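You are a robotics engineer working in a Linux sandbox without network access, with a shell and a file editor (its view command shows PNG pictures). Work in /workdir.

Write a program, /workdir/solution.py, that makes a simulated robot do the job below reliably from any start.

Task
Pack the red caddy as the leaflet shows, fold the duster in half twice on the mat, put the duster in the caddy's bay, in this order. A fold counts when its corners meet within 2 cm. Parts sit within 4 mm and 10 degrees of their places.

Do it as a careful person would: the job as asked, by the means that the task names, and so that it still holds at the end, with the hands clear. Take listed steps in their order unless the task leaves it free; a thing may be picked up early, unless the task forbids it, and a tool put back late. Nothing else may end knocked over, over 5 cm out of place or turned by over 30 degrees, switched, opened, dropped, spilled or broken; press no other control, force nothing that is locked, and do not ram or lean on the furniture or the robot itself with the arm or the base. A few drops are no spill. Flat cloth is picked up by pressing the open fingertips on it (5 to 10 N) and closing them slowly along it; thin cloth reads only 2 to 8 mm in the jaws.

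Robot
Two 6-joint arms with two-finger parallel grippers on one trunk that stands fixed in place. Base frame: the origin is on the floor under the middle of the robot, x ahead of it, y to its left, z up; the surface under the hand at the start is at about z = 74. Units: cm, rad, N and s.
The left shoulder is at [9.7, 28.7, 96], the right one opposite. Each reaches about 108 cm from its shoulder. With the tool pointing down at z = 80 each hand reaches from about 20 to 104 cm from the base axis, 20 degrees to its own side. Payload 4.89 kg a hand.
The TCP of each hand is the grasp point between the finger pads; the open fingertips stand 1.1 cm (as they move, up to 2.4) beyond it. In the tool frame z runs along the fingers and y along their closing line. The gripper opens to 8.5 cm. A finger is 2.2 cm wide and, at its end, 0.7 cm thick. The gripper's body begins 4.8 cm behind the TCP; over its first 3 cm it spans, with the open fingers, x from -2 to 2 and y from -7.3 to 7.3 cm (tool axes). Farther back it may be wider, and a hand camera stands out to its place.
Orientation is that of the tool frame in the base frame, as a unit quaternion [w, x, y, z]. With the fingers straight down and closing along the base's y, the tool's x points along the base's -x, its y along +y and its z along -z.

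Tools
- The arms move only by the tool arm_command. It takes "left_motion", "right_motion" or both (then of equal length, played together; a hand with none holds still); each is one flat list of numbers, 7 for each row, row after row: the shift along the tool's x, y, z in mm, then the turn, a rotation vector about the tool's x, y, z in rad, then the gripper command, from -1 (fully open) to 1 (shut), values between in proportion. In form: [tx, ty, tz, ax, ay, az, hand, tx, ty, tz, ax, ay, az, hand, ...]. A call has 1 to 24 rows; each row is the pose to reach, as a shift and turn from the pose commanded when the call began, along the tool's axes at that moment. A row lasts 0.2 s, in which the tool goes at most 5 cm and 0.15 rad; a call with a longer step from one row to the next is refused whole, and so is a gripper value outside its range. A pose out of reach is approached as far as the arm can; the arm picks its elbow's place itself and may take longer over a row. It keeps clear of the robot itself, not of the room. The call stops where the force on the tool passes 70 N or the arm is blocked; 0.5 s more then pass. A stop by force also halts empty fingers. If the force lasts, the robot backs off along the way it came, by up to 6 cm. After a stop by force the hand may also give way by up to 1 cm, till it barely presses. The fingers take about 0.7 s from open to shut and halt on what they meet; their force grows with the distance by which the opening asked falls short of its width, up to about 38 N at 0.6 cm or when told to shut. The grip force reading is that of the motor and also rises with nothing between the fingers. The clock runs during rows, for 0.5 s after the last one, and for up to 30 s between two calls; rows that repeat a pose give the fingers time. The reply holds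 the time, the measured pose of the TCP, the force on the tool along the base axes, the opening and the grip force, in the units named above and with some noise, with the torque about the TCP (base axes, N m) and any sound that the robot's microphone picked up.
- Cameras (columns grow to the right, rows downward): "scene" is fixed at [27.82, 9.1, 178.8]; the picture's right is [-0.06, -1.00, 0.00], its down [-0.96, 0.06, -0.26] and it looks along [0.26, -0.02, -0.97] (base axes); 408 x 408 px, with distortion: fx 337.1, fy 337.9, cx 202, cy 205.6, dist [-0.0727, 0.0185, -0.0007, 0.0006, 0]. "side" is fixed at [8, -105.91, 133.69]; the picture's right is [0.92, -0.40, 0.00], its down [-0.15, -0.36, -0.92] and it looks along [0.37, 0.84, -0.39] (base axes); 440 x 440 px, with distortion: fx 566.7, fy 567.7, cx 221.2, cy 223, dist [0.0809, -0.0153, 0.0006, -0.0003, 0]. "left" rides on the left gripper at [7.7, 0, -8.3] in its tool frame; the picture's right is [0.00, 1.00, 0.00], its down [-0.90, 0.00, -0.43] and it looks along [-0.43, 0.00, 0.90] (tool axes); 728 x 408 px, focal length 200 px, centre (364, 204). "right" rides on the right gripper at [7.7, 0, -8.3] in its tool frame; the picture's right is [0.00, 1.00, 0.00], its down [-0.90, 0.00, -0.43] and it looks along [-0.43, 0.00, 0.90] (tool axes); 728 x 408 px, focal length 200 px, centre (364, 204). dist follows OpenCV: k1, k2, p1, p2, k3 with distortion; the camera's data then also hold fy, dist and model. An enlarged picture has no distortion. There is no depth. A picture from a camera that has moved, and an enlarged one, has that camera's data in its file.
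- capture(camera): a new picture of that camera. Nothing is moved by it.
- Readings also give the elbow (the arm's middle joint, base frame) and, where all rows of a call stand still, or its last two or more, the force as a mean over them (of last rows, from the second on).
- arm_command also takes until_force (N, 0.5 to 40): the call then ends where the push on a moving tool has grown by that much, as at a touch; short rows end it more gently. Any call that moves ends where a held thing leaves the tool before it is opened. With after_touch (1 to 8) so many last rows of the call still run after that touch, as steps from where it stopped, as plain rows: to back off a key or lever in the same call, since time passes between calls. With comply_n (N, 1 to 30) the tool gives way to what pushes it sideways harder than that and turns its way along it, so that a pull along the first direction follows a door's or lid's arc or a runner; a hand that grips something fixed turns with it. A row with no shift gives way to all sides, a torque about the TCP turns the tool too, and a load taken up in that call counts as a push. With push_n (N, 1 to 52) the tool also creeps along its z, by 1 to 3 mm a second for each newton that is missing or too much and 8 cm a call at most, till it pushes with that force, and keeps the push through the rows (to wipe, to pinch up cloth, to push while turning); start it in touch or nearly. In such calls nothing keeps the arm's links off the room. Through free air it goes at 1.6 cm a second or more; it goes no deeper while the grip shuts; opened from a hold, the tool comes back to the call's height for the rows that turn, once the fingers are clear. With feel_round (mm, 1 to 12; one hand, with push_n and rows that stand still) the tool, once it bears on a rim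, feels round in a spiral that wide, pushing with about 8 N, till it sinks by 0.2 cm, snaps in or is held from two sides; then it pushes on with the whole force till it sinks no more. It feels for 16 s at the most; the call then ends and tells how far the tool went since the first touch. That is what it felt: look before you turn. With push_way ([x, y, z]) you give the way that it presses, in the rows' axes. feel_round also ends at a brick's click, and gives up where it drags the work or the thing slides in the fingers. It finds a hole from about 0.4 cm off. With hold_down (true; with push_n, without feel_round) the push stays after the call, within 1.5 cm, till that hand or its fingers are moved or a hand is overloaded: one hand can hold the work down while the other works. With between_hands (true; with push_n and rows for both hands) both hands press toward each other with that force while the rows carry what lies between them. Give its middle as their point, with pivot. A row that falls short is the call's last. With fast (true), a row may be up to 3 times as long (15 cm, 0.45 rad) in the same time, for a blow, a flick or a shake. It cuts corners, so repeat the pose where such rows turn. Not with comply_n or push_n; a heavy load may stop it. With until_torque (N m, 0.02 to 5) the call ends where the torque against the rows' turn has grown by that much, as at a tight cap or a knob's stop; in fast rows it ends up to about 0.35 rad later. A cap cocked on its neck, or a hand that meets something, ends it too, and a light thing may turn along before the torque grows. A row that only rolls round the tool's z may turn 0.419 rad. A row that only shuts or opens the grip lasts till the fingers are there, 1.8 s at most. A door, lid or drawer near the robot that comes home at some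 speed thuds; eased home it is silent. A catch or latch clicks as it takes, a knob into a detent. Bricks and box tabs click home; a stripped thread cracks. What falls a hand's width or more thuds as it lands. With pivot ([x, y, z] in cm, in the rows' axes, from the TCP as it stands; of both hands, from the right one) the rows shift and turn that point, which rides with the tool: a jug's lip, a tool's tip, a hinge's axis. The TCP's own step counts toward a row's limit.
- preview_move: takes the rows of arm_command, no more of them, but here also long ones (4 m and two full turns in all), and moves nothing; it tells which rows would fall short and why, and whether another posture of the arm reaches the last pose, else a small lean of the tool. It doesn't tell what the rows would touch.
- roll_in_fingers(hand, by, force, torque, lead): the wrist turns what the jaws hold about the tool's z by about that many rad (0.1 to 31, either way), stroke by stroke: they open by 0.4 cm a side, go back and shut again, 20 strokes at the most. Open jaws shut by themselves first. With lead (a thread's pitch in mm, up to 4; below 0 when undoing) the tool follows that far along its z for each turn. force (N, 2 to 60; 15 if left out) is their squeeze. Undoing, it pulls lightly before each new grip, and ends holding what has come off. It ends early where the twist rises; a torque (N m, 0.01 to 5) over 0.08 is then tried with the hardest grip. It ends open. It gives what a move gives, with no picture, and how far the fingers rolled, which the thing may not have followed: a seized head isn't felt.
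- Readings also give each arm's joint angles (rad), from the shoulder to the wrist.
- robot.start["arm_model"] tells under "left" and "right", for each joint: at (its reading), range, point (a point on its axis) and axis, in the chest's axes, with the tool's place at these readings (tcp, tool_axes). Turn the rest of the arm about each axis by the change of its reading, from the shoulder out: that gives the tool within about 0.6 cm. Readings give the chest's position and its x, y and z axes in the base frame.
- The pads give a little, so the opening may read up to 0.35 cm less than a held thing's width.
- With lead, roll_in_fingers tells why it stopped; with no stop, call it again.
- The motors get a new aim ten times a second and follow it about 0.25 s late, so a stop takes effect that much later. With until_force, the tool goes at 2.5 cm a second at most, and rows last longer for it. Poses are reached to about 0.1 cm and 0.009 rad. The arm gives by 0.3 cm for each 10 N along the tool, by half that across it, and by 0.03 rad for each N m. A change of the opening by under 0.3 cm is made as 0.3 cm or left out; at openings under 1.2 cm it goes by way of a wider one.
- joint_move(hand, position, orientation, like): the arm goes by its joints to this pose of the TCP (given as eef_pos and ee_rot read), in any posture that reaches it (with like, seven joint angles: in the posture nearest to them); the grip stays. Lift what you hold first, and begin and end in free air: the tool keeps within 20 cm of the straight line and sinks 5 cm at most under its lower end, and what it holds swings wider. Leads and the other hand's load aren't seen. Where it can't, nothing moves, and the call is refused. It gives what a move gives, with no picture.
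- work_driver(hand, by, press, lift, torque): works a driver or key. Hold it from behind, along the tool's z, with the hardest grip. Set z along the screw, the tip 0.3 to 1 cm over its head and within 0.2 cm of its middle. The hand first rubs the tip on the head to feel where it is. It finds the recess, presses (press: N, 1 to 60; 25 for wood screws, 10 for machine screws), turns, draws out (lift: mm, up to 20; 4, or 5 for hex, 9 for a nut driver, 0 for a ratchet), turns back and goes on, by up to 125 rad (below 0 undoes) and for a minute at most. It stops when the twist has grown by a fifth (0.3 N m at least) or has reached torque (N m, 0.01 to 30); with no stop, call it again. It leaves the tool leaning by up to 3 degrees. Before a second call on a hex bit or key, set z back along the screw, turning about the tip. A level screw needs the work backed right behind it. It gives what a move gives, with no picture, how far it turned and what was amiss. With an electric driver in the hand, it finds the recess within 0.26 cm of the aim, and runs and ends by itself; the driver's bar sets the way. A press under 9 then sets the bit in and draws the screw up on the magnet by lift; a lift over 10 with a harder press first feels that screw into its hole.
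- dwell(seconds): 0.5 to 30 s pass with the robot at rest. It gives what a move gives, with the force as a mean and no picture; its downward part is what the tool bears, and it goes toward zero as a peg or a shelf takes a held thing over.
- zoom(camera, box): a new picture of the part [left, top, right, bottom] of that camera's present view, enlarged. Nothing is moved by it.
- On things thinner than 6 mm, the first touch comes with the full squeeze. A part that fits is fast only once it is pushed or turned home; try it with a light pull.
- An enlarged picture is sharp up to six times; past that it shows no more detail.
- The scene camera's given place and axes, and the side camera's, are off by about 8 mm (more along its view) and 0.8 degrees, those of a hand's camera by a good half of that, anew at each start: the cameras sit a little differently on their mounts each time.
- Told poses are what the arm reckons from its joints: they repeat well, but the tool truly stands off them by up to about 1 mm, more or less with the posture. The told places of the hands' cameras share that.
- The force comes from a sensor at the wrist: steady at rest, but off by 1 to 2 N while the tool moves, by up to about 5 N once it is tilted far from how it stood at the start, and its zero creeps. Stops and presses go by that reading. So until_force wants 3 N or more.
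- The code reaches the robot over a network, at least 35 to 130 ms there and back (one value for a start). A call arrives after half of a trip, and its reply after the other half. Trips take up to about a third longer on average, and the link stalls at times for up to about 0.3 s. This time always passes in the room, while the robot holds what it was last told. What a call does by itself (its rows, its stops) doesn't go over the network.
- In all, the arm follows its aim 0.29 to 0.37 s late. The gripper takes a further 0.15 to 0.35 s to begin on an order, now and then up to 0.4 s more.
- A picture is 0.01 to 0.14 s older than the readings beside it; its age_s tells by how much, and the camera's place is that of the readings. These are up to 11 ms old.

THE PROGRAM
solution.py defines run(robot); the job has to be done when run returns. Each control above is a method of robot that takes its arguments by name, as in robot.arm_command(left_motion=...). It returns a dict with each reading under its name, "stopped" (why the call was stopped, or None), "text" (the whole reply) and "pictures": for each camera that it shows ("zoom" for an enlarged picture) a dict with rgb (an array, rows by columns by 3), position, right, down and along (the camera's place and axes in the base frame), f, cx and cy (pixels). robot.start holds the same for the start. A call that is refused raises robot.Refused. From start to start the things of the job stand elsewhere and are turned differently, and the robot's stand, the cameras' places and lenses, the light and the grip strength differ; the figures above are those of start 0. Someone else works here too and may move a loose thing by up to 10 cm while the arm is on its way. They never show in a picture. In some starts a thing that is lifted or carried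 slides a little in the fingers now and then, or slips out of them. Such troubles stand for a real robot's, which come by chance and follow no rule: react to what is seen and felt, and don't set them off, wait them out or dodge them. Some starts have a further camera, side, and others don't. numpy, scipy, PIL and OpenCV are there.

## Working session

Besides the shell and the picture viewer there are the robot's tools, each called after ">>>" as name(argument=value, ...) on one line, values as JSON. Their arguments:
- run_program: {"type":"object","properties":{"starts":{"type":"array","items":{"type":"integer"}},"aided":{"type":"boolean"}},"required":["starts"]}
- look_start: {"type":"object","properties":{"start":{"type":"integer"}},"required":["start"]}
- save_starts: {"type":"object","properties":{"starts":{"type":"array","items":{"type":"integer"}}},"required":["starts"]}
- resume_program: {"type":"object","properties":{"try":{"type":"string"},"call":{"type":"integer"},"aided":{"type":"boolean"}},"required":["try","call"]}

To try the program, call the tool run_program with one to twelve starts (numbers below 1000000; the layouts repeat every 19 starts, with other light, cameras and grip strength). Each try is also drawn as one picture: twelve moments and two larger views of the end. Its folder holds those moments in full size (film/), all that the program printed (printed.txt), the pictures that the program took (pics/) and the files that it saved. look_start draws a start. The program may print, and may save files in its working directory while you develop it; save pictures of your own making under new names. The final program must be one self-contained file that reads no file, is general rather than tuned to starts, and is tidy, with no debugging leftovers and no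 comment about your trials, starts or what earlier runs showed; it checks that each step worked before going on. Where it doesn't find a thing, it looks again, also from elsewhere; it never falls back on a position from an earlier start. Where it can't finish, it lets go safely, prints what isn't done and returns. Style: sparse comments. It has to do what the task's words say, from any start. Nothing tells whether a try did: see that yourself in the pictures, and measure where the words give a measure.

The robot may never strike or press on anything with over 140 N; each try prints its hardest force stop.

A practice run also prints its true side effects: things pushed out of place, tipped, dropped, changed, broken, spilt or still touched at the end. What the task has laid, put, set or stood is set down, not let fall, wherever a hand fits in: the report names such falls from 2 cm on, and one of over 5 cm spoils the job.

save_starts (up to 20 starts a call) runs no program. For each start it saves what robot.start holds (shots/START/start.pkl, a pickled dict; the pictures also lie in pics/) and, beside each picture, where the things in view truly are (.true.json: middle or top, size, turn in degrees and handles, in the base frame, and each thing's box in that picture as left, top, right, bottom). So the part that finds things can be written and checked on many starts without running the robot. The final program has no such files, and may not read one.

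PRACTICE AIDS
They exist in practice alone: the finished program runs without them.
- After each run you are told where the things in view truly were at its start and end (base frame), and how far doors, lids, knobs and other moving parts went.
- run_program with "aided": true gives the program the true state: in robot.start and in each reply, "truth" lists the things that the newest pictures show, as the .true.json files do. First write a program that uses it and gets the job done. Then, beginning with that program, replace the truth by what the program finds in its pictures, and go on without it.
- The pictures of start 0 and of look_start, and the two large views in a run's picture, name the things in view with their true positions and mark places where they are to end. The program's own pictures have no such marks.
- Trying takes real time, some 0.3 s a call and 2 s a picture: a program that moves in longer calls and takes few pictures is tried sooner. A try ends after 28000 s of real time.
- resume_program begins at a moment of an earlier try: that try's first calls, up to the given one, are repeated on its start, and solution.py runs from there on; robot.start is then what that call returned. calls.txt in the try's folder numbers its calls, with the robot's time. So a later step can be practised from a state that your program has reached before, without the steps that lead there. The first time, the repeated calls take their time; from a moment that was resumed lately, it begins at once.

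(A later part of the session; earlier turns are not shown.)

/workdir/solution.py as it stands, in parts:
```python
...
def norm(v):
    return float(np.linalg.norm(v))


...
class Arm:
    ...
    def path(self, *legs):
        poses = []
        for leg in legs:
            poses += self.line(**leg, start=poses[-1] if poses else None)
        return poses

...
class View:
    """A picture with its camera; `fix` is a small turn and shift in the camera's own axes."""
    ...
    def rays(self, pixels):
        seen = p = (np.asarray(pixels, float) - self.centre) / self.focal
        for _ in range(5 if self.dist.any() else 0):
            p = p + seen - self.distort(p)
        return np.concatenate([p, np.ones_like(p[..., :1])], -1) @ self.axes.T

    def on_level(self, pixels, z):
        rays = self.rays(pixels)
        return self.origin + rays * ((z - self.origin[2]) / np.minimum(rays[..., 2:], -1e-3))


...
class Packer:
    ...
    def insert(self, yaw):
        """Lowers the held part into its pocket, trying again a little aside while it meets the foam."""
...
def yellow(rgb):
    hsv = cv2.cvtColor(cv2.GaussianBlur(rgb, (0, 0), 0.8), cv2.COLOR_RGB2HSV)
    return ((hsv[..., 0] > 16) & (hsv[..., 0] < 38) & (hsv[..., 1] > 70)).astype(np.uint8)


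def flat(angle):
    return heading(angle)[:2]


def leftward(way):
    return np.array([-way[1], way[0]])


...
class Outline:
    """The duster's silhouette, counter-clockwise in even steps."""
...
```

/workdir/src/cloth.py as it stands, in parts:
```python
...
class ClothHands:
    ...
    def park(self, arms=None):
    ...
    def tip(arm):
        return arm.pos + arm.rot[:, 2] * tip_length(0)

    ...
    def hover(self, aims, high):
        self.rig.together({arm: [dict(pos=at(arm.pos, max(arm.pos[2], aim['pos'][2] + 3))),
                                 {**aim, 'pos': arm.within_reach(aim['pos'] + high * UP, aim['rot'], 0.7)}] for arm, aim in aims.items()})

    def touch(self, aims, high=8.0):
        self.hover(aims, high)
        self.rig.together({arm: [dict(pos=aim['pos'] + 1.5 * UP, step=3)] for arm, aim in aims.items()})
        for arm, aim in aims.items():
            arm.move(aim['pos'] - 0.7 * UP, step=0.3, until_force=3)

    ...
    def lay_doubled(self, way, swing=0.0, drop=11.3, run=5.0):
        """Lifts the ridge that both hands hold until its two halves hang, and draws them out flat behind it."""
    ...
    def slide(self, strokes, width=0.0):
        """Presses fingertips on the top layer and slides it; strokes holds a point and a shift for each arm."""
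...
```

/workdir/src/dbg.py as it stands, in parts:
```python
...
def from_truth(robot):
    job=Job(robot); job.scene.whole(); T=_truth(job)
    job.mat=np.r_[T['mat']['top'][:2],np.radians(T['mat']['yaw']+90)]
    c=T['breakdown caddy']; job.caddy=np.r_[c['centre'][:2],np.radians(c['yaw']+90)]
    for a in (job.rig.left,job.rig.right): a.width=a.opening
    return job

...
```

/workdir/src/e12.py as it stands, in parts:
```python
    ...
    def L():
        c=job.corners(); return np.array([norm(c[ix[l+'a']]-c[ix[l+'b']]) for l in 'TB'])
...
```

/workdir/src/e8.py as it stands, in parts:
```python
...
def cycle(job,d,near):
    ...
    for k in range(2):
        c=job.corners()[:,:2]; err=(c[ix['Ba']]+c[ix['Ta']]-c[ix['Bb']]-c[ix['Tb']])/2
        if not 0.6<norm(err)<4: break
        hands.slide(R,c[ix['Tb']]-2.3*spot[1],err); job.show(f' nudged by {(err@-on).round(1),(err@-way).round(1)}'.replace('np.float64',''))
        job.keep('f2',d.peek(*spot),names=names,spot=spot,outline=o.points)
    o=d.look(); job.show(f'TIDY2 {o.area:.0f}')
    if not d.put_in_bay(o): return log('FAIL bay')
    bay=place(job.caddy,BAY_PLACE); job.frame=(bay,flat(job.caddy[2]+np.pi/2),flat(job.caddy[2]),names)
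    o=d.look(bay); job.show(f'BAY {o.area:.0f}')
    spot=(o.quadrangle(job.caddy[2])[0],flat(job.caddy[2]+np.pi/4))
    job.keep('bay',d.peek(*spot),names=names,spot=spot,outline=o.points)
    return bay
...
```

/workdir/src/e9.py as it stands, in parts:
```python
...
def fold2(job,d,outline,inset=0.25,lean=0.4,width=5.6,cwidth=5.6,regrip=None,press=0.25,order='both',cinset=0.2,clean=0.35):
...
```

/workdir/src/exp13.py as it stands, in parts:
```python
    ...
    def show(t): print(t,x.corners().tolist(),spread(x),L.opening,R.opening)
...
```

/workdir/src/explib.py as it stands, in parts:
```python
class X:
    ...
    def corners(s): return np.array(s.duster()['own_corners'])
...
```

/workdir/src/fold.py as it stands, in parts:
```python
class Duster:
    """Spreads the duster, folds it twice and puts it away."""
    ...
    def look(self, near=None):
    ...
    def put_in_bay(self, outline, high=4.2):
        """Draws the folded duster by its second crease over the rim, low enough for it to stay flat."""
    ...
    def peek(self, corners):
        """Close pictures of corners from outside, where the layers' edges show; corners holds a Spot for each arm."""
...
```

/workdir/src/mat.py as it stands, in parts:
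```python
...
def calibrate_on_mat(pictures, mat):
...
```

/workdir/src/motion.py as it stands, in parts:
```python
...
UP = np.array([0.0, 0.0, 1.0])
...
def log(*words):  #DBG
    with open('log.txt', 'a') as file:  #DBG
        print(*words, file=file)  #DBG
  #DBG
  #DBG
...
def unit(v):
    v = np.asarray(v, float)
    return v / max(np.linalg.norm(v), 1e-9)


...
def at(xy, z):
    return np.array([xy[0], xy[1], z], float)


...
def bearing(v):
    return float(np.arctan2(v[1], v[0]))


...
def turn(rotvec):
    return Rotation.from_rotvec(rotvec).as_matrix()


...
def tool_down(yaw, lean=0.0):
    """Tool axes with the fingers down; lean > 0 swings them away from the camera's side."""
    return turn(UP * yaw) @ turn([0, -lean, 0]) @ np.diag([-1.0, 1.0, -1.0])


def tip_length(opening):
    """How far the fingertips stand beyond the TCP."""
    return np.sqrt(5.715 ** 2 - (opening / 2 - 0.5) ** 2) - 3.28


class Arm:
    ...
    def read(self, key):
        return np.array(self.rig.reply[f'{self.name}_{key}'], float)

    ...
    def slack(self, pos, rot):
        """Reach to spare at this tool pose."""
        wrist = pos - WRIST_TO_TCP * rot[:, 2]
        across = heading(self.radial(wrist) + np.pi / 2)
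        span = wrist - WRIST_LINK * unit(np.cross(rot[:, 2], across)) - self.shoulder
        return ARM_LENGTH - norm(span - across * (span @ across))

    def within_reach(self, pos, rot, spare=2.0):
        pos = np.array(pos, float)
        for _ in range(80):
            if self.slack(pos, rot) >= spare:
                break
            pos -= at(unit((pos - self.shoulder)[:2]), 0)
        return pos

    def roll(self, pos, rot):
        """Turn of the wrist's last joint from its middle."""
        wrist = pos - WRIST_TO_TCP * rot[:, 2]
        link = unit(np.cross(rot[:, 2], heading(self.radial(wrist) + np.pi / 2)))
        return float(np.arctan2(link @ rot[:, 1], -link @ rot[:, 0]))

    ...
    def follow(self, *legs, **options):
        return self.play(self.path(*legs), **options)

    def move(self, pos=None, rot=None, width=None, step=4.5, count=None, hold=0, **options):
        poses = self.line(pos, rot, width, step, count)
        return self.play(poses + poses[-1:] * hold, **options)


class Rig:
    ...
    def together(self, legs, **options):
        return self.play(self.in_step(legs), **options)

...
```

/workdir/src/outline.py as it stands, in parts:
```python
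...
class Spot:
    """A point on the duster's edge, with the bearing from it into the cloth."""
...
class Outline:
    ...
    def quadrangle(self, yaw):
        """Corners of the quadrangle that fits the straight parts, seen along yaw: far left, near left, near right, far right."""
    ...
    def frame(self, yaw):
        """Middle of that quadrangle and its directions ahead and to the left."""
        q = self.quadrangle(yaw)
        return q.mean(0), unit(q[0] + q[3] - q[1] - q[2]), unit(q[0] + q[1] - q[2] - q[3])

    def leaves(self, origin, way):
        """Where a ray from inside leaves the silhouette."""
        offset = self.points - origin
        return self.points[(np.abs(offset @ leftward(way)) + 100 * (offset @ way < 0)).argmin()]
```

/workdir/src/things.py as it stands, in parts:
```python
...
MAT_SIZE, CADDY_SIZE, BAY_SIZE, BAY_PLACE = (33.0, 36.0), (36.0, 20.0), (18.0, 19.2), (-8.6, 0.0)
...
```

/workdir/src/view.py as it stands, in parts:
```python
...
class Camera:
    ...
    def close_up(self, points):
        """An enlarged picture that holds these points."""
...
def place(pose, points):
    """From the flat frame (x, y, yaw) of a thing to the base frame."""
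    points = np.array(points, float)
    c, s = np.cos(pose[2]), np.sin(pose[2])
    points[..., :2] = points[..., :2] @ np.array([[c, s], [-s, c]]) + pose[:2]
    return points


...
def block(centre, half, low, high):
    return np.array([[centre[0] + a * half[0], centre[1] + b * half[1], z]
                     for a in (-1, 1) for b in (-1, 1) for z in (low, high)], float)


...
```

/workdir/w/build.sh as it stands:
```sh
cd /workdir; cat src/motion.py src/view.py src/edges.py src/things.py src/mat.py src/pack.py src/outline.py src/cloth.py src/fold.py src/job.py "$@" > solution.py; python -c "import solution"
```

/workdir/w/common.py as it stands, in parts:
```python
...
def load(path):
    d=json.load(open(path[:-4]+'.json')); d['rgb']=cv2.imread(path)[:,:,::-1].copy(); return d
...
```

```bash
cd /workdir; cat > src/e13.py <<'F'

def tidy2(job,d,ix,stagger=0.0,slack=0.15,rounds=3,good=0.6):
    way,on=d.first_way,d.second_way; end={d.arms[1]:'a',d.arms[0]:'b'}
    for k in range(rounds):
        c=job.corners()[:,:2]; err={a:c[ix['B'+e]]+stagger*way+a.side*slack*on-c[ix['T'+e]] for a,e in end.items()}
        if max(map(norm,err.values()))<good or max(map(norm,err.values()))>7: break
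        d.hands.slide({a:(c[ix['T'+e]]+2.5*unit(way+a.side*on),err[a]) for a,e in end.items()}); job.show(' slid')
def ridge_fold(job,d,ix,o,lean=0.6,inset=0.8,cinset=0.6,width=6.5,press=1.0,order='both',cw=4.5,cheight=0.5,cin=0.3,clean=0.35,stagger=0,slack=0.15):
    hands=d.hands; L,R=d.arms
    m,way,on=o.frame(bearing(d.first_way)); edge={R:o.leaves(m,-way),L:o.leaves(m,way)}
    def aim(arm,inset,lean,width):
        out=arm.side*way
        return hands.aim(arm,edge[arm]-out*(inset+1.1*np.cos(lean)),bearing(on),width,out,lean=lean)
    def pics(tag):
        for a in d.arms: job.keep(tag,d.cameras[a].close_up(block(edge[a],(6,6),74,78)))
    hands.touch({R:aim(R,inset,lean,width),L:aim(L,cinset,lean,width)},6)
    for arms in {'HC':([R],[L]),'CH':([L],[R]),'both':(d.arms,)}[order]:
        job.rig.together({a:[dict(pos=a.pos-press*UP)]+[dict(pos=a.pos-press*UP-a.rot[:,2]*(tip_length(w)-tip_length(width)),width=w) for w in np.linspace(width,1.0,9)[1:]]+[dict(count=3)] for a in arms})
        job.show(f' gathered {[a.read("contact_force")[2].round() for a in d.arms]}')
    job.rig.together({a:[dict(pos=a.pos+(press+0.5)*UP,step=0.5),dict(width=3.0,count=2),dict(count=2),dict(pos=a.pos+6*UP,step=1.5)] for a in d.arms}); job.show(' released'); pics('touched')
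    hands.park(); tidy2(job,d,ix,stagger,slack); o=d.look(); job.keep('end',job.scene.close_up(block(o.centre,(16,16),74,75)))
    m2=o.frame(bearing(d.first_way))[0]; edge={a:o.leaves(m,a.side*way) for a in d.arms}
    aims={a:aim(a,cin,clean,cw) for a in d.arms}
    hands.hover(aims,6); pics('touched')
    job.rig.together({a:[dict(pos=k['pos']+cheight*UP,step=1.2),dict(pos=k['pos']+cheight*UP-k['rot'][:,2]*(tip_length(0)-tip_length(cw)),width=0,count=6)] for a,k in aims.items()})
    job.show(f' clamped {[a.opening for a in d.arms]}')
    hands.lay_doubled(on)
def run(robot):
    job=from_truth(robot); job.hand_camera.fix=np.array(FIX); job.duster=d=Duster(job); way,on=d.first_way,d.second_way
    d.hands.park()
    job.scene.fix=calibrate_on_mat([job.scene.close_up(place(job.mat,block((0,0),(22,24),74,76))).picture],job.mat)
    ix={n:i for i,n in NAMES.items()}; job.frame=(d.site[:2],-on,-way,NAMES); job.show('start')
    tidy2(job,d,ix,rounds=1); o=d.look(); job.show(f'TIDY {o.area:.0f}')
    ridge_fold(job,d,ix,o,**P); o=d.look(); job.show(f'FOLD2 {o.area:.0f}')
    job.keep('end',job.scene.close_up(block(o.centre,(14,14),74,75)))
F
cat > w/see3.sh <<'F'
cd /workdir; d=$(ls -d runs/* | tail -1); cut -c1-170 $d/log.txt
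python3 - <<E
import cv2,pickle,numpy as np
R=pickle.load(open('$d/rec.pkl','rb'))
ims=[cv2.imdecode(r['pic']['png'],1)[...,::-1] for r in R if r['tag'] in '${1:-touched hang end}'.split()]
ims=[i[:,110:620] if i.shape[1]>600 else i for i in ims]
cv2.imwrite('w/a.png',np.hstack([cv2.resize(i,(i.shape[1]*260//i.shape[0],260),interpolation=cv2.INTER_AREA) for i in ims]))
E
F
cat > w/p.py <<'F'
NAMES={0:'Tb',1:'Bb',2:'Ba',3:'Ta'}; FIX=[-0.009,0.002,0.002,-0.125,-0.041,-0.364]
P={}
F
sh w/build.sh src/dbg.py src/e13.py w/p.py
```

```text
(no output)
```

>>> resume_program(try="047_start13", call=279, aided=true)

```text
start 13: the program ran to its end; ended at 621 s after 40 calls; force stops 0; side effects: none; picture: runs/061_start13/film.png
truly, at the start (base frame, cm): breakdown caddy middle [76.5, -38.5, 75.3], turned -90.0 degrees; chain lube can middle [86.0, -18.5, 79.4], turned -90.0 degrees; brake fluid bottle middle [86.0, 3.5, 78.4], turned -90.0 degrees; bulb carton middle [86.0, -7.5, 77.3], turned -90.0 degrees; patch tin middle [75.5, -7.5, 75.7], turned -90.0 degrees; fuse carton middle [65.5, -18.5, 75.6], turned -90.0 degrees; tape roll middle [75.5, 3.5, 75.4], turned -90.0 degrees; spark plug carton middle [75.5, -18.5, 75.6], turned -90.0 degrees; box spanner middle [65.5, -2.5, 75.5], turned -90.0 degrees; duster middle [92.3, 24.4, 76.0], its own corners [[85.7, 31.3, 75.3], [90.9, 24.9, 74.2], [88.4, 19.4, 77.6], [97.4, 33.9, 74.1]], 29% lying open; mat top [75.5, -7.5, 74.5], turned -90.0 degrees; caddy's bay top [67.9, -38.5, 74.3], turned -90.0 degrees; rubber mat middle [75.5, -7.5, 74.2], turned -90.0 degrees
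truly, at the end (base frame, cm): breakdown caddy middle [76.5, -38.5, 75.3], turned -90.0 degrees; chain lube can middle [91.2, -32.3, 80.3], turned -90.0 degrees; brake fluid bottle middle [91.2, -38.5, 79.3], turned -90.0 degrees; bulb carton middle [91.0, -44.7, 78.2], turned -90.0 degrees; patch tin middle [85.0, -32.4, 76.6], turned -90.0 degrees; fuse carton middle [85.0, -38.7, 76.5], turned -90.0 degrees; tape roll middle [85.2, -44.7, 76.3], turned -90.0 degrees; spark plug carton middle [79.5, -33.8, 76.5], turned -90.0 degrees; box spanner middle [79.6, -43.3, 76.4], turned -90.0 degrees; duster middle [75.2, -3.3, 75.5], its own corners [[84.1, -0.8, 76.4], [83.2, 0.4, 74.6], [82.0, -0.5, 74.6], [82.5, -5.4, 75.4]], 29% lying open; mat top [75.5, -7.5, 74.5], turned -90.0 degrees; caddy's bay top [67.9, -38.5, 74.3], turned -90.0 degrees
```

```bash
cd /workdir; sh w/see3.sh
```

```text
start t518 Ba(-14.1,6.4,0.9) Bb(13.3,7.6,0.1) Ta(-11.6,5.8,0.5) Tb(15.2,4.0,0.7) [2.6, 4.1]
 slid t531 Ba(-14.3,6.4,0.4) Bb(13.3,7.6,0.1) Ta(-14.0,6.5,0.4) Tb(12.9,7.8,0.8) [0.3, 0.8]
TIDY 356 t534 Ba(-14.3,6.4,0.4) Bb(13.3,7.6,0.1) Ta(-14.0,6.5,0.4) Tb(12.9,7.8,0.8) [0.3, 0.8]
 gathered [np.float64(20.0), np.float64(16.0)] t550 Ba(-13.7,6.2,0.9) Bb(13.2,6.2,0.1) Ta(-9.8,7.1,0.1) Tb(9.8,8.6,0.5) [4.1, 4.3]
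 released t553 Ba(-13.6,6.0,0.7) Bb(13.4,6.2,0.1) Ta(-9.9,6.9,0.2) Tb(9.6,8.8,0.4) [3.9, 4.6]
 slid t570 Ba(-13.6,6.0,0.6) Bb(13.4,6.2,0.1) Ta(-13.7,5.8,3.7) Tb(13.2,6.1,0.6) [0.5, 3.1]
 clamped [0.41, 0.07] t606 Ba(-13.2,5.2,0.1) Bb(13.3,4.8,0.1) Ta(-12.4,4.4,0.3) Tb(12.6,4.0,0.7) [1.1, 1.3]
   hang t611 Ba(10.2,0.4,1.0) Bb(12.1,1.1,1.0) Ta(9.9,4.8,4.8) Tb(13.9,2.8,2.9) 5.8
   laid [0.37, 0.0] t614 Ba(10.8,0.9,0.1) Bb(12.3,1.1,0.1) Ta(7.8,4.7,0.9) Tb(12.2,2.6,2.0) 5.8
FOLD2 213 t621 Ba(10.8,0.9,0.1) Bb(12.3,1.1,0.1) Ta(7.7,4.7,0.9) Tb(12.1,2.6,1.9) 5.9
```

View /workdir/w/a.png

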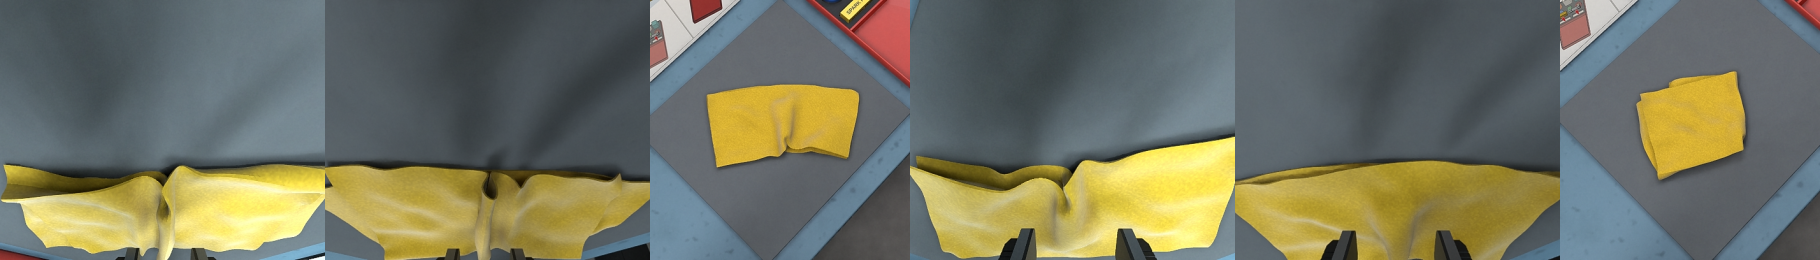

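```bash
cd /workdir; cat > src/e14.py <<'F'

def corner_trial(job,d,ix,ang,width,inner,side,tiltc,press,lean=0.0,shift=1.0):
    """closing direction = on turned by ang toward the hem; inner finger `inner` inside B's tip, `side` inward across"""
    hands=d.hands; R=d.arms[1]; way,on=d.first_way,d.second_way
    c=job.corners(); tip=c[ix['Ba'],:2]; out=np.cos(ang)*on-np.sin(ang)*way; across=np.cos(ang)*way+np.sin(ang)*on
    p=tip-out*(inner-width/2)+side*across
    aim=hands.aim(R,p,bearing(out),width,-across,lean=lean)
    piv=aim['pos']+aim['rot'][:,2]*tip_length(width)
    aim['rot']=turn(np.cross(UP,at(out,0))*tiltc)@aim['rot']; aim['pos']=piv-aim['rot'][:,2]*tip_length(width)+UP*width/2*tiltc
    hands.touch({R:aim},4); p0=R.pos-press*UP
    ws=np.linspace(width,0,8)[1:]
    R.follow(dict(pos=p0),*[dict(pos=p0-R.rot[:,2]*(tip_length(w)-tip_length(width))-at(out,0)*shift*(width-w)/2-UP*tiltc*(width-w)/2,width=w) for w in ws],dict(count=3))
    f=R.read('contact_force')[2]
    job.keep('touched',job.hand_camera.close_up(block(hands.tip(R),(4,4),74.5,78)))
    R.follow(dict(pos=R.pos+4*UP-at(on,0)*1.0,step=1.3),dict(count=2)); c=job.corners(); t=hands.tip(R)
    log(f'ang {ang} w {width} in {inner} side {side} tilt {tiltc} press {press} lean {lean} F {f:.0f} open {R.opening}',*[n+str(np.array([(c[ix[n]]-t)[:2]@out,(c[ix[n]]-t)[:2]@across,(c[ix[n]]-t)[2]]).round(1)) for n in ('Ta','Ba')])
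    R.follow(dict(pos=R.pos-3.3*UP+at(on,0)*1.8,step=1.0),dict(width=3.0,count=2),dict(count=2),dict(pos=R.pos-3.3*UP+at(on,0)*7,step=1.0),dict(pos=R.pos+at(on,0)*7))
    job.show('   put')
    c=job.corners()[:,:2]; k=unit(on-way)
    hands.slide({R:(c[ix['Ta']]-1.8*k,np.clip(c[ix['Ba']]-c[ix['Ta']]-0.3*on,-4,4))}); job.show('   restored')
def run(robot):
    job=from_truth(robot); job.hand_camera.fix=np.array(FIX); job.duster=d=Duster(job); way,on=d.first_way,d.second_way
    d.hands.park()
    ix={n:i for i,n in NAMES.items()}; job.frame=(d.site[:2],-on,-way,NAMES); job.show('start')
    tidy2(job,d,ix,rounds=1); d.hands.park([d.arms[0]])
    for v in VAR: corner_trial(job,d,ix,*v)
F
cat > w/p.py <<'F'
NAMES={0:'Tb',1:'Bb',2:'Ba',3:'Ta'}; FIX=[-0.009,0.002,0.002,-0.125,-0.041,-0.364]
VAR=[(0,4.2,3.2,1.0,0.1,0.4),(0.78,4.2,3.4,0,0.1,0.4),(0,5.6,4.6,1.0,0.08,0.4),(0,4.2,3.2,1.0,0.1,0.4,0.0,0.0)]
F
sh w/build.sh src/dbg.py src/e13.py src/e14.py w/p.py
```

```text
(no output)
```

>>> resume_program(try="047_start13", call=279, aided=true)

```text
start 13: the program ran to its end; ended at 630 s after 55 calls; force stops 0; side effects: none; picture: runs/062_start13/film.png
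truly, at the start (base frame, cm): breakdown caddy middle [76.5, -38.5, 75.3], turned -90.0 degrees; chain lube can middle [86.0, -18.5, 79.4], turned -90.0 degrees; brake fluid bottle middle [86.0, 3.5, 78.4], turned -90.0 degrees; bulb carton middle [86.0, -7.5, 77.3], turned -90.0 degrees; patch tin middle [75.5, -7.5, 75.7], turned -90.0 degrees; fuse carton middle [65.5, -18.5, 75.6], turned -90.0 degrees; tape roll middle [75.5, 3.5, 75.4], turned -90.0 degrees; spark plug carton middle [75.5, -18.5, 75.6], turned -90.0 degrees; box spanner middle [65.5, -2.5, 75.5], turned -90.0 degrees; duster middle [92.3, 24.4, 76.0], its own corners [[85.7, 31.3, 75.3], [90.9, 24.9, 74.2], [88.4, 19.4, 77.6], [97.4, 33.9, 74.1]], 29% lying open; mat top [75.5, -7.5, 74.5], turned -90.0 degrees; caddy's bay top [67.9, -38.5, 74.3], turned -90.0 degrees; rubber mat middle [75.5, -7.5, 74.2], turned -90.0 degrees
truly, at the end (base frame, cm): breakdown caddy middle [76.5, -38.5, 75.3], turned -90.0 degrees; chain lube can middle [91.2, -32.3, 80.3], turned -90.0 degrees; brake fluid bottle middle [91.2, -38.5, 79.3], turned -90.0 degrees; bulb carton middle [91.0, -44.7, 78.2], turned -90.0 degrees; patch tin middle [85.0, -32.4, 76.6], turned -90.0 degrees; fuse carton middle [85.0, -38.7, 76.5], turned -90.0 degrees; tape roll middle [85.2, -44.7, 76.3], turned -90.0 degrees; spark plug carton middle [79.5, -33.8, 76.5], turned -90.0 degrees; box spanner middle [79.6, -43.3, 76.4], turned -90.0 degrees; duster middle [71.4, -16.8, 75.8], its own corners [[82.1, -17.4, 74.6], [86.1, -10.6, 74.6], [70.0, -22.1, 75.2], [70.0, -21.4, 74.6]], 34% lying open; mat top [75.5, -7.5, 74.5], turned -90.0 degrees; caddy's bay top [67.9, -38.5, 74.3], turned -90.0 degrees; rubber mat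 middle [75.5, -7.5, 74.2], turned -90.0 degrees; leaflet middle [106.7, -14.8, 87.3], turned -89.0 degrees
```

```bash
cd /workdir; sh w/see3.sh
```

```text
start t518 Ba(-14.1,6.4,0.9) Bb(13.3,7.6,0.1) Ta(-11.6,5.8,0.5) Tb(15.2,4.0,0.7) [2.6, 4.1]
 slid t531 Ba(-14.3,6.4,0.4) Bb(13.3,7.6,0.1) Ta(-14.0,6.5,0.4) Tb(12.9,7.8,0.6) [0.3, 0.6]
ang 0 w 4.2 in 3.2 side 1.0 tilt 0.1 press 0.4 lean 0.0 F 10 open 0.24 Ta[ 0.2 -0.4  0.8] Ba[ 0.  -0.5  0.2]
   put t551 Ba(-13.3,6.6,0.3) Bb(13.4,7.6,0.1) Ta(-14.7,5.5,0.1) Tb(11.4,10.1,0.1) [1.8, 3.2]
   restored t559 Ba(-13.2,6.9,0.2) Bb(13.4,7.6,0.1) Ta(-13.6,6.9,0.1) Tb(11.4,10.1,0.1) [0.4, 3.2]
ang 0.78 w 4.2 in 3.4 side 0 tilt 0.1 press 0.4 lean 0.0 F 11 open 0.27 Ta[ 0.1  0.6 -0. ] Ba[ 3.6  0.7 -2.8]
   put t577 Ba(-13.3,6.9,0.2) Bb(13.4,7.4,0.1) Ta(-16.1,4.2,0.1) Tb(7.0,11.8,0.1) [3.9, 7.8]
   restored t586 Ba(-13.2,7.0,0.2) Bb(13.4,7.4,0.1) Ta(-15.1,7.2,0.1) Tb(7.1,11.9,0.1) [1.9, 7.8]
ang 0 w 5.6 in 4.6 side 1.0 tilt 0.08 press 0.4 lean 0.0 F 9 open 0.41 Ta[ 1.2 -1.4 -1.4] Ba[ 0.  -1.1 -0.2]
   put t602 Ba(-12.0,7.2,0.4) Bb(10.3,7.4,0.1) Ta(-11.6,6.8,0.1) Tb(2.4,12.3,0.1) [0.7, 9.2]
   restored t609 Ba(-12.0,7.3,0.4) Bb(10.3,7.5,0.1) Ta(-11.6,6.8,0.1) Tb(2.5,12.4,0.1) [0.7, 9.2]
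ang 0 w 4.2 in 3.2 side 1.0 tilt 0.1 press 0.4 lean 0.0 F 0 open 0.0 Ta[ 1.8 -0.5 -4.4] Ba[ 2.1 -1.1 -4.1]
   put t624 Ba(-13.0,7.6,1.0) Bb(6.5,11.0,0.1) Ta(-12.3,7.2,0.1) Tb(-1.2,12.9,0.1) [1.2, 7.9]
   restored t630 Ba(-12.9,7.7,0.7) Bb(6.6,11.0,0.1) Ta(-12.4,7.2,0.1) Tb(-1.1,12.9,0.1) [0.9, 7.9]
```

View /workdir/w/a.png

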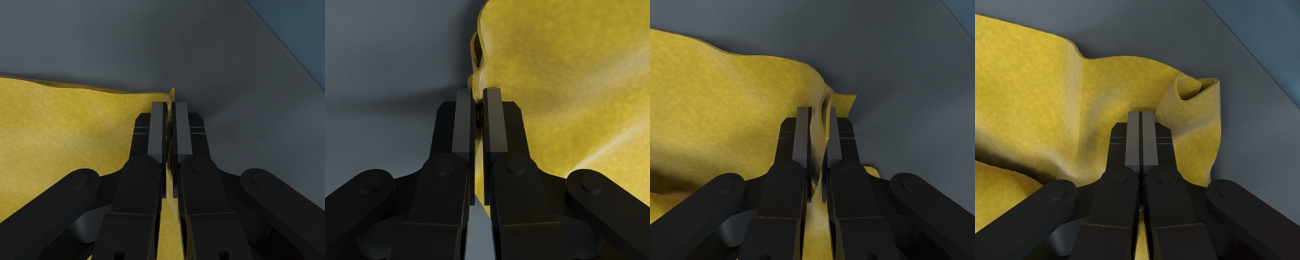

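```bash
cd /workdir; cat > src/e15.py <<'F'

def lowview(job,d,arm,point,inward,lean=0.6,back=1.0,half=4.0,tag='touched'):
    rot=tool_down(bearing(inward),lean); tip=at(point-back*inward,77.0); pos=tip-rot[:,2]*tip_length(8.5)
    log('low',arm.name,round(arm.roll(pos,rot),2),round(arm.slack(pos,rot),1))
    arm.follow(dict(pos=at(arm.pos,max(arm.pos[2],86))),dict(pos=arm.within_reach(pos+8*UP,rot),rot=rot,width=8.5),dict(pos=pos),dict(count=2))
    job.keep(tag,d.cameras[arm].close_up(block(point,(half,half),74.5,77))); arm.move(arm.pos+9*UP)
def run(robot):
    job=from_truth(robot); job.hand_camera.fix=np.array(FIX); job.duster=d=Duster(job); way,on=d.first_way,d.second_way; L,R=d.arms; hands=d.hands
    d.hands.park()
    job.scene.fix=calibrate_on_mat([job.scene.close_up(place(job.mat,block((0,0),(22,24),74,76))).picture],job.mat)
    ix={n:i for i,n in NAMES.items()}; job.frame=(d.site[:2],-on,-way,NAMES); job.show('start')
    o=d.look(); q=o.quadrangle(bearing(way))
    def both():
        lowview(job,d,R,q[0]-2*way,-on); hands.park([R]); lowview(job,d,L,q[3]-2*way,on); hands.park([L])
    both(); tidy2(job,d,ix,rounds=1); hands.park(); both()
    o=d.look(); m,w,on2=o.frame(bearing(way))
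    for s in (-11,-5.5,0,5.5,11):
        hands.touch({L:hands.aim(L,o.leaves(m+s*on2,w)-1.8*w,bearing(on2),2.4,w)},3); L.follow(dict(pos=L.pos-0.5*UP),dict(count=5))
    L.move(L.pos+3*UP); job.show('ironed'); hands.park(); both()
F
sed -i 's/^cv2.imwrite.*/ims=[cv2.resize(i,(i.shape[1]*${2:-260}\/\/i.shape[0],${2:-260}),interpolation=cv2.INTER_AREA) for i in ims]; n=${3:-99}\nrows=[np.hstack(ims[i:i+n]) for i in range(0,len(ims),n)]; W=max(r.shape[1] for r in rows)\ncv2.imwrite("w\/a.png",np.vstack([np.pad(r,((0,0),(0,W-r.shape[1]),(0,0))) for r in rows]))/' w/see3.sh
sh w/build.sh src/dbg.py src/e13.py src/e15.py w/p.py
```

```text
(no output)
```

>>> resume_program(try="047_start13", call=279, aided=true)

```text
start 13: the program ran to its end; ended at 624 s after 62 calls; force stops 0; side effects: none; picture: runs/063_start13/film.png
truly, at the start (base frame, cm): breakdown caddy middle [76.5, -38.5, 75.3], turned -90.0 degrees; chain lube can middle [86.0, -18.5, 79.4], turned -90.0 degrees; brake fluid bottle middle [86.0, 3.5, 78.4], turned -90.0 degrees; bulb carton middle [86.0, -7.5, 77.3], turned -90.0 degrees; patch tin middle [75.5, -7.5, 75.7], turned -90.0 degrees; fuse carton middle [65.5, -18.5, 75.6], turned -90.0 degrees; tape roll middle [75.5, 3.5, 75.4], turned -90.0 degrees; spark plug carton middle [75.5, -18.5, 75.6], turned -90.0 degrees; box spanner middle [65.5, -2.5, 75.5], turned -90.0 degrees; duster middle [92.3, 24.4, 76.0], its own corners [[85.7, 31.3, 75.3], [90.9, 24.9, 74.2], [88.4, 19.4, 77.6], [97.4, 33.9, 74.1]], 29% lying open; mat top [75.5, -7.5, 74.5], turned -90.0 degrees; caddy's bay top [67.9, -38.5, 74.3], turned -90.0 degrees; rubber mat middle [75.5, -7.5, 74.2], turned -90.0 degrees
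truly, at the end (base frame, cm): breakdown caddy middle [76.5, -38.5, 75.3], turned -90.0 degrees; chain lube can middle [91.2, -32.3, 80.3], turned -90.0 degrees; brake fluid bottle middle [91.2, -38.5, 79.3], turned -90.0 degrees; bulb carton middle [91.0, -44.7, 78.2], turned -90.0 degrees; patch tin middle [85.0, -32.4, 76.6], turned -90.0 degrees; fuse carton middle [85.0, -38.7, 76.5], turned -90.0 degrees; tape roll middle [85.2, -44.7, 76.3], turned -90.0 degrees; spark plug carton middle [79.5, -33.8, 76.5], turned -90.0 degrees; box spanner middle [79.6, -43.3, 76.4], turned -90.0 degrees; duster middle [74.2, -8.4, 74.8], its own corners [[88.3, -3.7, 75.1], [88.5, -3.5, 74.6], [68.2, -22.2, 74.6], [68.4, -21.6, 74.8]], 48% lying open; mat top [75.5, -7.5, 74.5], turned -90.0 degrees; caddy's bay top [67.9, -38.5, 74.3], turned -90.0 degrees
```

```bash
cd /workdir; sh w/see3.sh touched 330 2
```

```text
start t518 Ba(-14.1,6.4,0.9) Bb(13.3,7.6,0.1) Ta(-11.6,5.8,0.5) Tb(15.2,4.0,0.7) [2.6, 4.1]
low right -0.63 44.3
low left 2.32 1.8
 slid t548 Ba(-14.4,6.4,0.1) Bb(13.3,7.6,0.1) Ta(-13.7,6.1,0.3) Tb(13.0,7.8,0.6) [0.6, 0.8]
low right -0.63 44.3
low left 2.32 1.8
ironed t602 Ba(-14.3,6.5,0.1) Bb(13.3,7.6,0.1) Ta(-13.7,6.2,0.3) Tb(13.0,7.6,0.6) [0.6, 0.7]
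low right -0.63 44.3
low left 2.32 1.8
```

View /workdir/w/a.png

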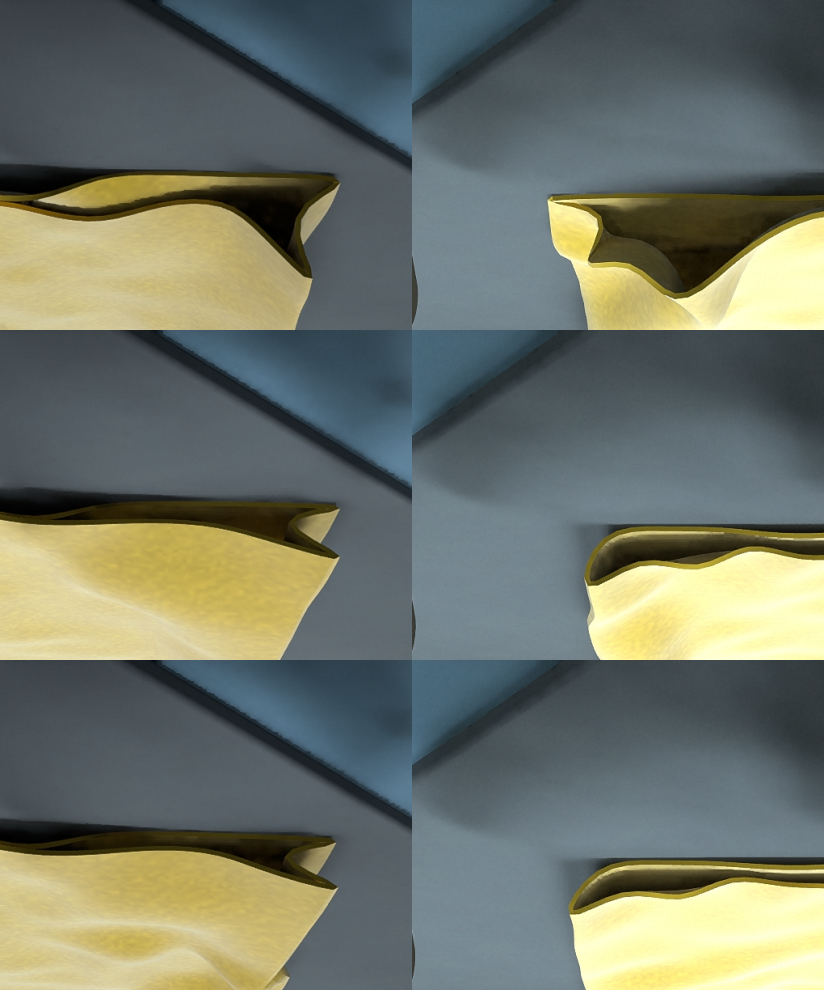

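```bash
cd /workdir; cat > w/t.py <<'F'
import sys,pickle,json,glob; sys.path.insert(0,'.')
from solution import *
R=pickle.load(open('runs/063_start13/rec.pkl','rb'))
def view(r):
    p=dict(r['pic']); p['rgb']=cv2.imdecode(r['pic']['png'],1); v=View(p); v.origin,v.axes=r['origin'],r['axes']; return v
way=flat(0.75*np.pi); on=leftward(way)
for k,end,pts in ((0,'a',[(335,177),(310,277),(215,203),(35,200)]),(2,'a',[(338,505-330),(337,557-330)]),(3,'b',[(588-412,582-330),(610-412,532-330),(660-412,562-330),(745-412,547-330),(800-412,555-330)])):
    r=R[k]; v=view(r); c=r['c']; B=c[2] if end=='a' else c[1]
    px=np.array(pts,float)*408/330+[110,0]; rays=v.rays(px); n=at(on,0)
    P=v.origin+rays*((B-v.origin)@n/(rays@n))[:,None]
    print(k,end,np.c_[(P-B)[:,:2]@way,P[:,2]-74.5].round(2).tolist())
from PIL import Image
for f in sorted(glob.glob('runs/0[14][84]_start7/pics/*zoom.json'))[:12]:
    p=json.load(open(f)); p=p.get('camera',p) if isinstance(p.get('camera'),dict) else p
    if p['position'][2]<150: continue
    p['rgb']=np.array(Image.open(f[:-4]+'png').convert('RGB')); v=View(p)
    b=max(cv2.findContours(yellow(v.rgb),cv2.RETR_EXTERNAL,cv2.CHAIN_APPROX_NONE)[0],key=cv2.contourArea); o=Outline(v.on_level(b[:,0],74.7)[:,:2]); q=o.quadrangle(bearing(way))
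    print(f,round(o.area),np.linalg.norm(q-np.roll(q,1,0),axis=1).round(1))
F
python3 w/t.py
```

```text
0 a [[11.83, 0.55], [11.12, 2.66], [9.3, 1.13], [5.6, 1.06]]
2 a [[11.95, 0.62], [11.81, 1.75]]
3 b [[12.47, 1.48], [11.96, 0.24], [10.76, 1.0], [8.69, 0.63], [7.39, 0.84]]
runs/014_start7/pics/027_zoom.json 175 [14.3  7.2 14.6 18.6]
runs/014_start7/pics/039_zoom.json 285 [38.9  9.6 12.1 26.6]
runs/014_start7/pics/064_zoom.json 717 [27.4 28.  24.6 27.6]
runs/018_start7/pics/085_zoom.json 754 [27.3 27.4 27.5 27.6]
runs/018_start7/pics/089_zoom.json 755 [27.3 27.4 27.5 27.6]
runs/018_start7/pics/100_zoom.json 377 [28.  12.4 28.7 14.2]
runs/018_start7/pics/115_zoom.json 377 [27.8 12.2 28.3 14.9]
runs/018_start7/pics/130_zoom.json 198 [14.1 14.2 14.  14.5]
runs/018_start7/pics/141_zoom.json 159 [12.9 16.  14.7 10.1]
runs/044_start7/pics/102_zoom.json 377 [28.  12.5 28.7 14.2]
runs/044_start7/pics/109_zoom.json 377 [28.  12.5 28.7 14.2]
```

```bash
cd /workdir; cat > src/e16.py <<'F'

def plough(job,d,edge,inward,depth,width=4.0,lean=0.0):
    hands=d.hands; R=d.arms[1]
    aim=hands.aim(R,edge-inward*(1.1+1.0),bearing(inward)+np.pi/2,width,-inward,lean=lean)
    hands.touch({R:aim},5); p=R.pos+0.05*UP
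    R.follow(dict(pos=p),dict(pos=p+at(inward*(1.0+depth),0),step=0.4),dict(count=3)); job.show(f'  ploughed {depth}')
    R.follow(dict(pos=p+at(inward*(depth-1.0),0),step=0.5),dict(pos=p+at(inward*(depth-1.0),5))); job.show('  back')
def run(robot):
    job=from_truth(robot); job.hand_camera.fix=np.array(FIX); d=Duster(job); way,on=d.first_way,d.second_way; L,R=d.arms
    d.hands.park()
    job.scene.fix=calibrate_on_mat([job.scene.close_up(place(job.mat,block((0,0),(22,24),74,76))).picture],job.mat)
    ix={n:i for i,n in NAMES.items()}; job.frame=(d.site[:2],-on,-way,NAMES); job.show('start')
    tidy2(job,d,ix,STAGGER,0.0,rounds=1); o=d.look(); job.show(f'TIDY {o.area:.0f}')
    fold2(job,d,o,**P); o=d.look(); job.show(f'FOLD2 {o.area:.0f}')
    q=o.quadrangle(bearing(way)); m,w,on2=o.frame(bearing(way)); edge=o.leaves(q[2]+2.8*on2+5*w,-w)
    def pk(): job.keep('end',d.peek({R:Spot(q[2],bearing(on+way))})[0])
    pk()
    for depth in (1.5,2.5): plough(job,d,edge,w,depth); pk()
    c=job.corners(); d.hands.slide({R:(c[ix['Tb'],:2]+1.8*unit(on+way),np.zeros(2))}); job.show('pressed'); pk()
    o=d.look(); d.put_in_bay(o); bay=place(job.caddy,BAY_PLACE); job.frame=(bay,flat(job.caddy[2]+np.pi/2),flat(job.caddy[2]),NAMES)
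    o=d.look(bay); job.show(f'BAY {o.area:.0f}'); job.keep('end',job.scene.close_up(block(bay,(14,14),74,75)))
F
cat > w/p.py <<'F'
NAMES={0:'Tb',1:'Bb',2:'Ba',3:'Ta'}; FIX=[-0.009,0.002,0.002,-0.125,-0.041,-0.364]
STAGGER=0.8; P=dict(width=5.2,cwidth=5.2,lean=0.6,inset=-0.1,order='HC',cinset=-0.8,clean=0.5)
F
sh w/build.sh src/dbg.py src/e9.py src/e13.py src/e16.py w/p.py
```

```text
(no output)
```

>>> resume_program(try="047_start13", call=279, aided=true)

```text
start 13: the program ran to its end; ended at 635 s after 62 calls; force stops 0; side effects: none; picture: runs/064_start13/film.png
truly, at the start (base frame, cm): breakdown caddy middle [76.5, -38.5, 75.3], turned -90.0 degrees; chain lube can middle [86.0, -18.5, 79.4], turned -90.0 degrees; brake fluid bottle middle [86.0, 3.5, 78.4], turned -90.0 degrees; bulb carton middle [86.0, -7.5, 77.3], turned -90.0 degrees; patch tin middle [75.5, -7.5, 75.7], turned -90.0 degrees; fuse carton middle [65.5, -18.5, 75.6], turned -90.0 degrees; tape roll middle [75.5, 3.5, 75.4], turned -90.0 degrees; spark plug carton middle [75.5, -18.5, 75.6], turned -90.0 degrees; box spanner middle [65.5, -2.5, 75.5], turned -90.0 degrees; duster middle [92.3, 24.4, 76.0], its own corners [[85.7, 31.3, 75.3], [90.9, 24.9, 74.2], [88.4, 19.4, 77.6], [97.4, 33.9, 74.1]], 29% lying open; mat top [75.5, -7.5, 74.5], turned -90.0 degrees; caddy's bay top [67.9, -38.5, 74.3], turned -90.0 degrees; rubber mat middle [75.5, -7.5, 74.2], turned -90.0 degrees
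truly, at the end (base frame, cm): breakdown caddy middle [76.5, -38.5, 75.3], turned -90.0 degrees; chain lube can middle [91.2, -32.3, 80.3], turned -90.0 degrees; brake fluid bottle middle [91.2, -38.5, 79.3], turned -90.0 degrees; bulb carton middle [91.0, -44.7, 78.2], turned -90.0 degrees; patch tin middle [85.0, -32.4, 76.6], turned -90.0 degrees; fuse carton middle [85.0, -38.7, 76.5], turned -90.0 degrees; tape roll middle [85.2, -44.7, 76.3], turned -90.0 degrees; spark plug carton middle [79.5, -33.8, 76.5], turned -90.0 degrees; box spanner middle [79.6, -43.3, 76.4], turned -90.0 degrees; duster middle [67.8, -39.0, 75.2], its own corners [[73.8, -33.5, 75.7], [74.1, -32.1, 75.0], [75.0, -31.7, 74.5], [73.1, -33.1, 74.8]], 25% lying open; mat top [75.5, -7.5, 74.5], turned -90.0 degrees; caddy's bay top [67.9, -38.5, 74.3], turned -90.0 degrees
```

```bash
cd /workdir; sh w/see3.sh end 280
```

```text
start t518 Ba(-14.1,6.4,0.9) Bb(13.3,7.6,0.1) Ta(-11.6,5.8,0.5) Tb(15.2,4.0,0.7) [2.6, 4.1]
 slid t531 Ba(-14.2,6.4,0.2) Bb(13.3,7.6,0.1) Ta(-13.9,5.5,0.3) Tb(13.0,7.1,0.8) [0.9, 1.0]
TIDY 358 t534 Ba(-14.2,6.4,0.2) Bb(13.3,7.6,0.1) Ta(-13.9,5.5,0.3) Tb(13.0,7.1,0.8) [0.9, 1.0]
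hem 0.35
 touched t546 Ba(-14.2,6.4,0.2) Bb(13.3,7.6,0.1) Ta(-13.8,5.4,0.3) Tb(13.0,7.1,0.8) [0.9, 1.1]
 gathered [5.2, 0.37] t550 Ba(-13.0,7.4,0.2) Bb(11.3,8.8,0.1) Ta(-12.6,6.4,0.3) Tb(11.2,8.4,0.8) [0.8, 1.1]
 gathered [0.44, 0.37] t555 Ba(-13.2,7.2,0.4) Bb(11.2,7.8,0.1) Ta(-12.6,5.2,0.3) Tb(11.2,7.1,0.9) [1.1, 2.1]
   hang t560 Ba(9.5,6.6,3.6) Bb(11.5,5.5,3.7) Ta(10.6,4.7,4.4) Tb(13.0,4.4,4.1) 4.2
   laid [0.27, 0.31] t564 Ba(7.7,6.7,0.1) Bb(7.8,5.7,0.2) Ta(5.7,3.8,0.5) Tb(7.4,4.9,1.2) 3.6
FOLD2 193 t568 Ba(7.7,6.7,0.1) Bb(7.8,5.7,0.2) Ta(5.7,3.8,0.5) Tb(7.4,5.1,1.3) 3.6
  ploughed 1.5 t579 Ba(7.6,4.8,0.1) Bb(7.8,4.9,1.0) Ta(5.9,4.1,0.9) Tb(7.4,4.7,2.4) 2.3
  back t581 Ba(7.6,4.8,0.1) Bb(7.8,5.7,1.4) Ta(6.0,4.2,0.9) Tb(7.3,4.9,2.4) 2.4
  ploughed 2.5 t592 Ba(7.5,4.0,0.1) Bb(7.7,4.0,1.5) Ta(5.7,3.9,1.3) Tb(7.1,4.2,3.2) 3.1
  back t594 Ba(7.6,4.5,0.1) Bb(7.8,5.4,1.3) Ta(5.7,4.2,1.4) Tb(7.3,4.6,2.7) 2.6
pressed t603 Ba(7.6,4.5,0.1) Bb(8.1,5.7,0.6) Ta(6.1,4.7,0.7) Tb(7.5,4.8,1.7) 2.2
   carry 1.16
BAY 184 t635 Ba(6.8,7.1,0.0) Bb(6.4,6.2,0.5) Ta(5.4,5.2,0.3) Tb(5.0,5.9,1.2) 2.5
```

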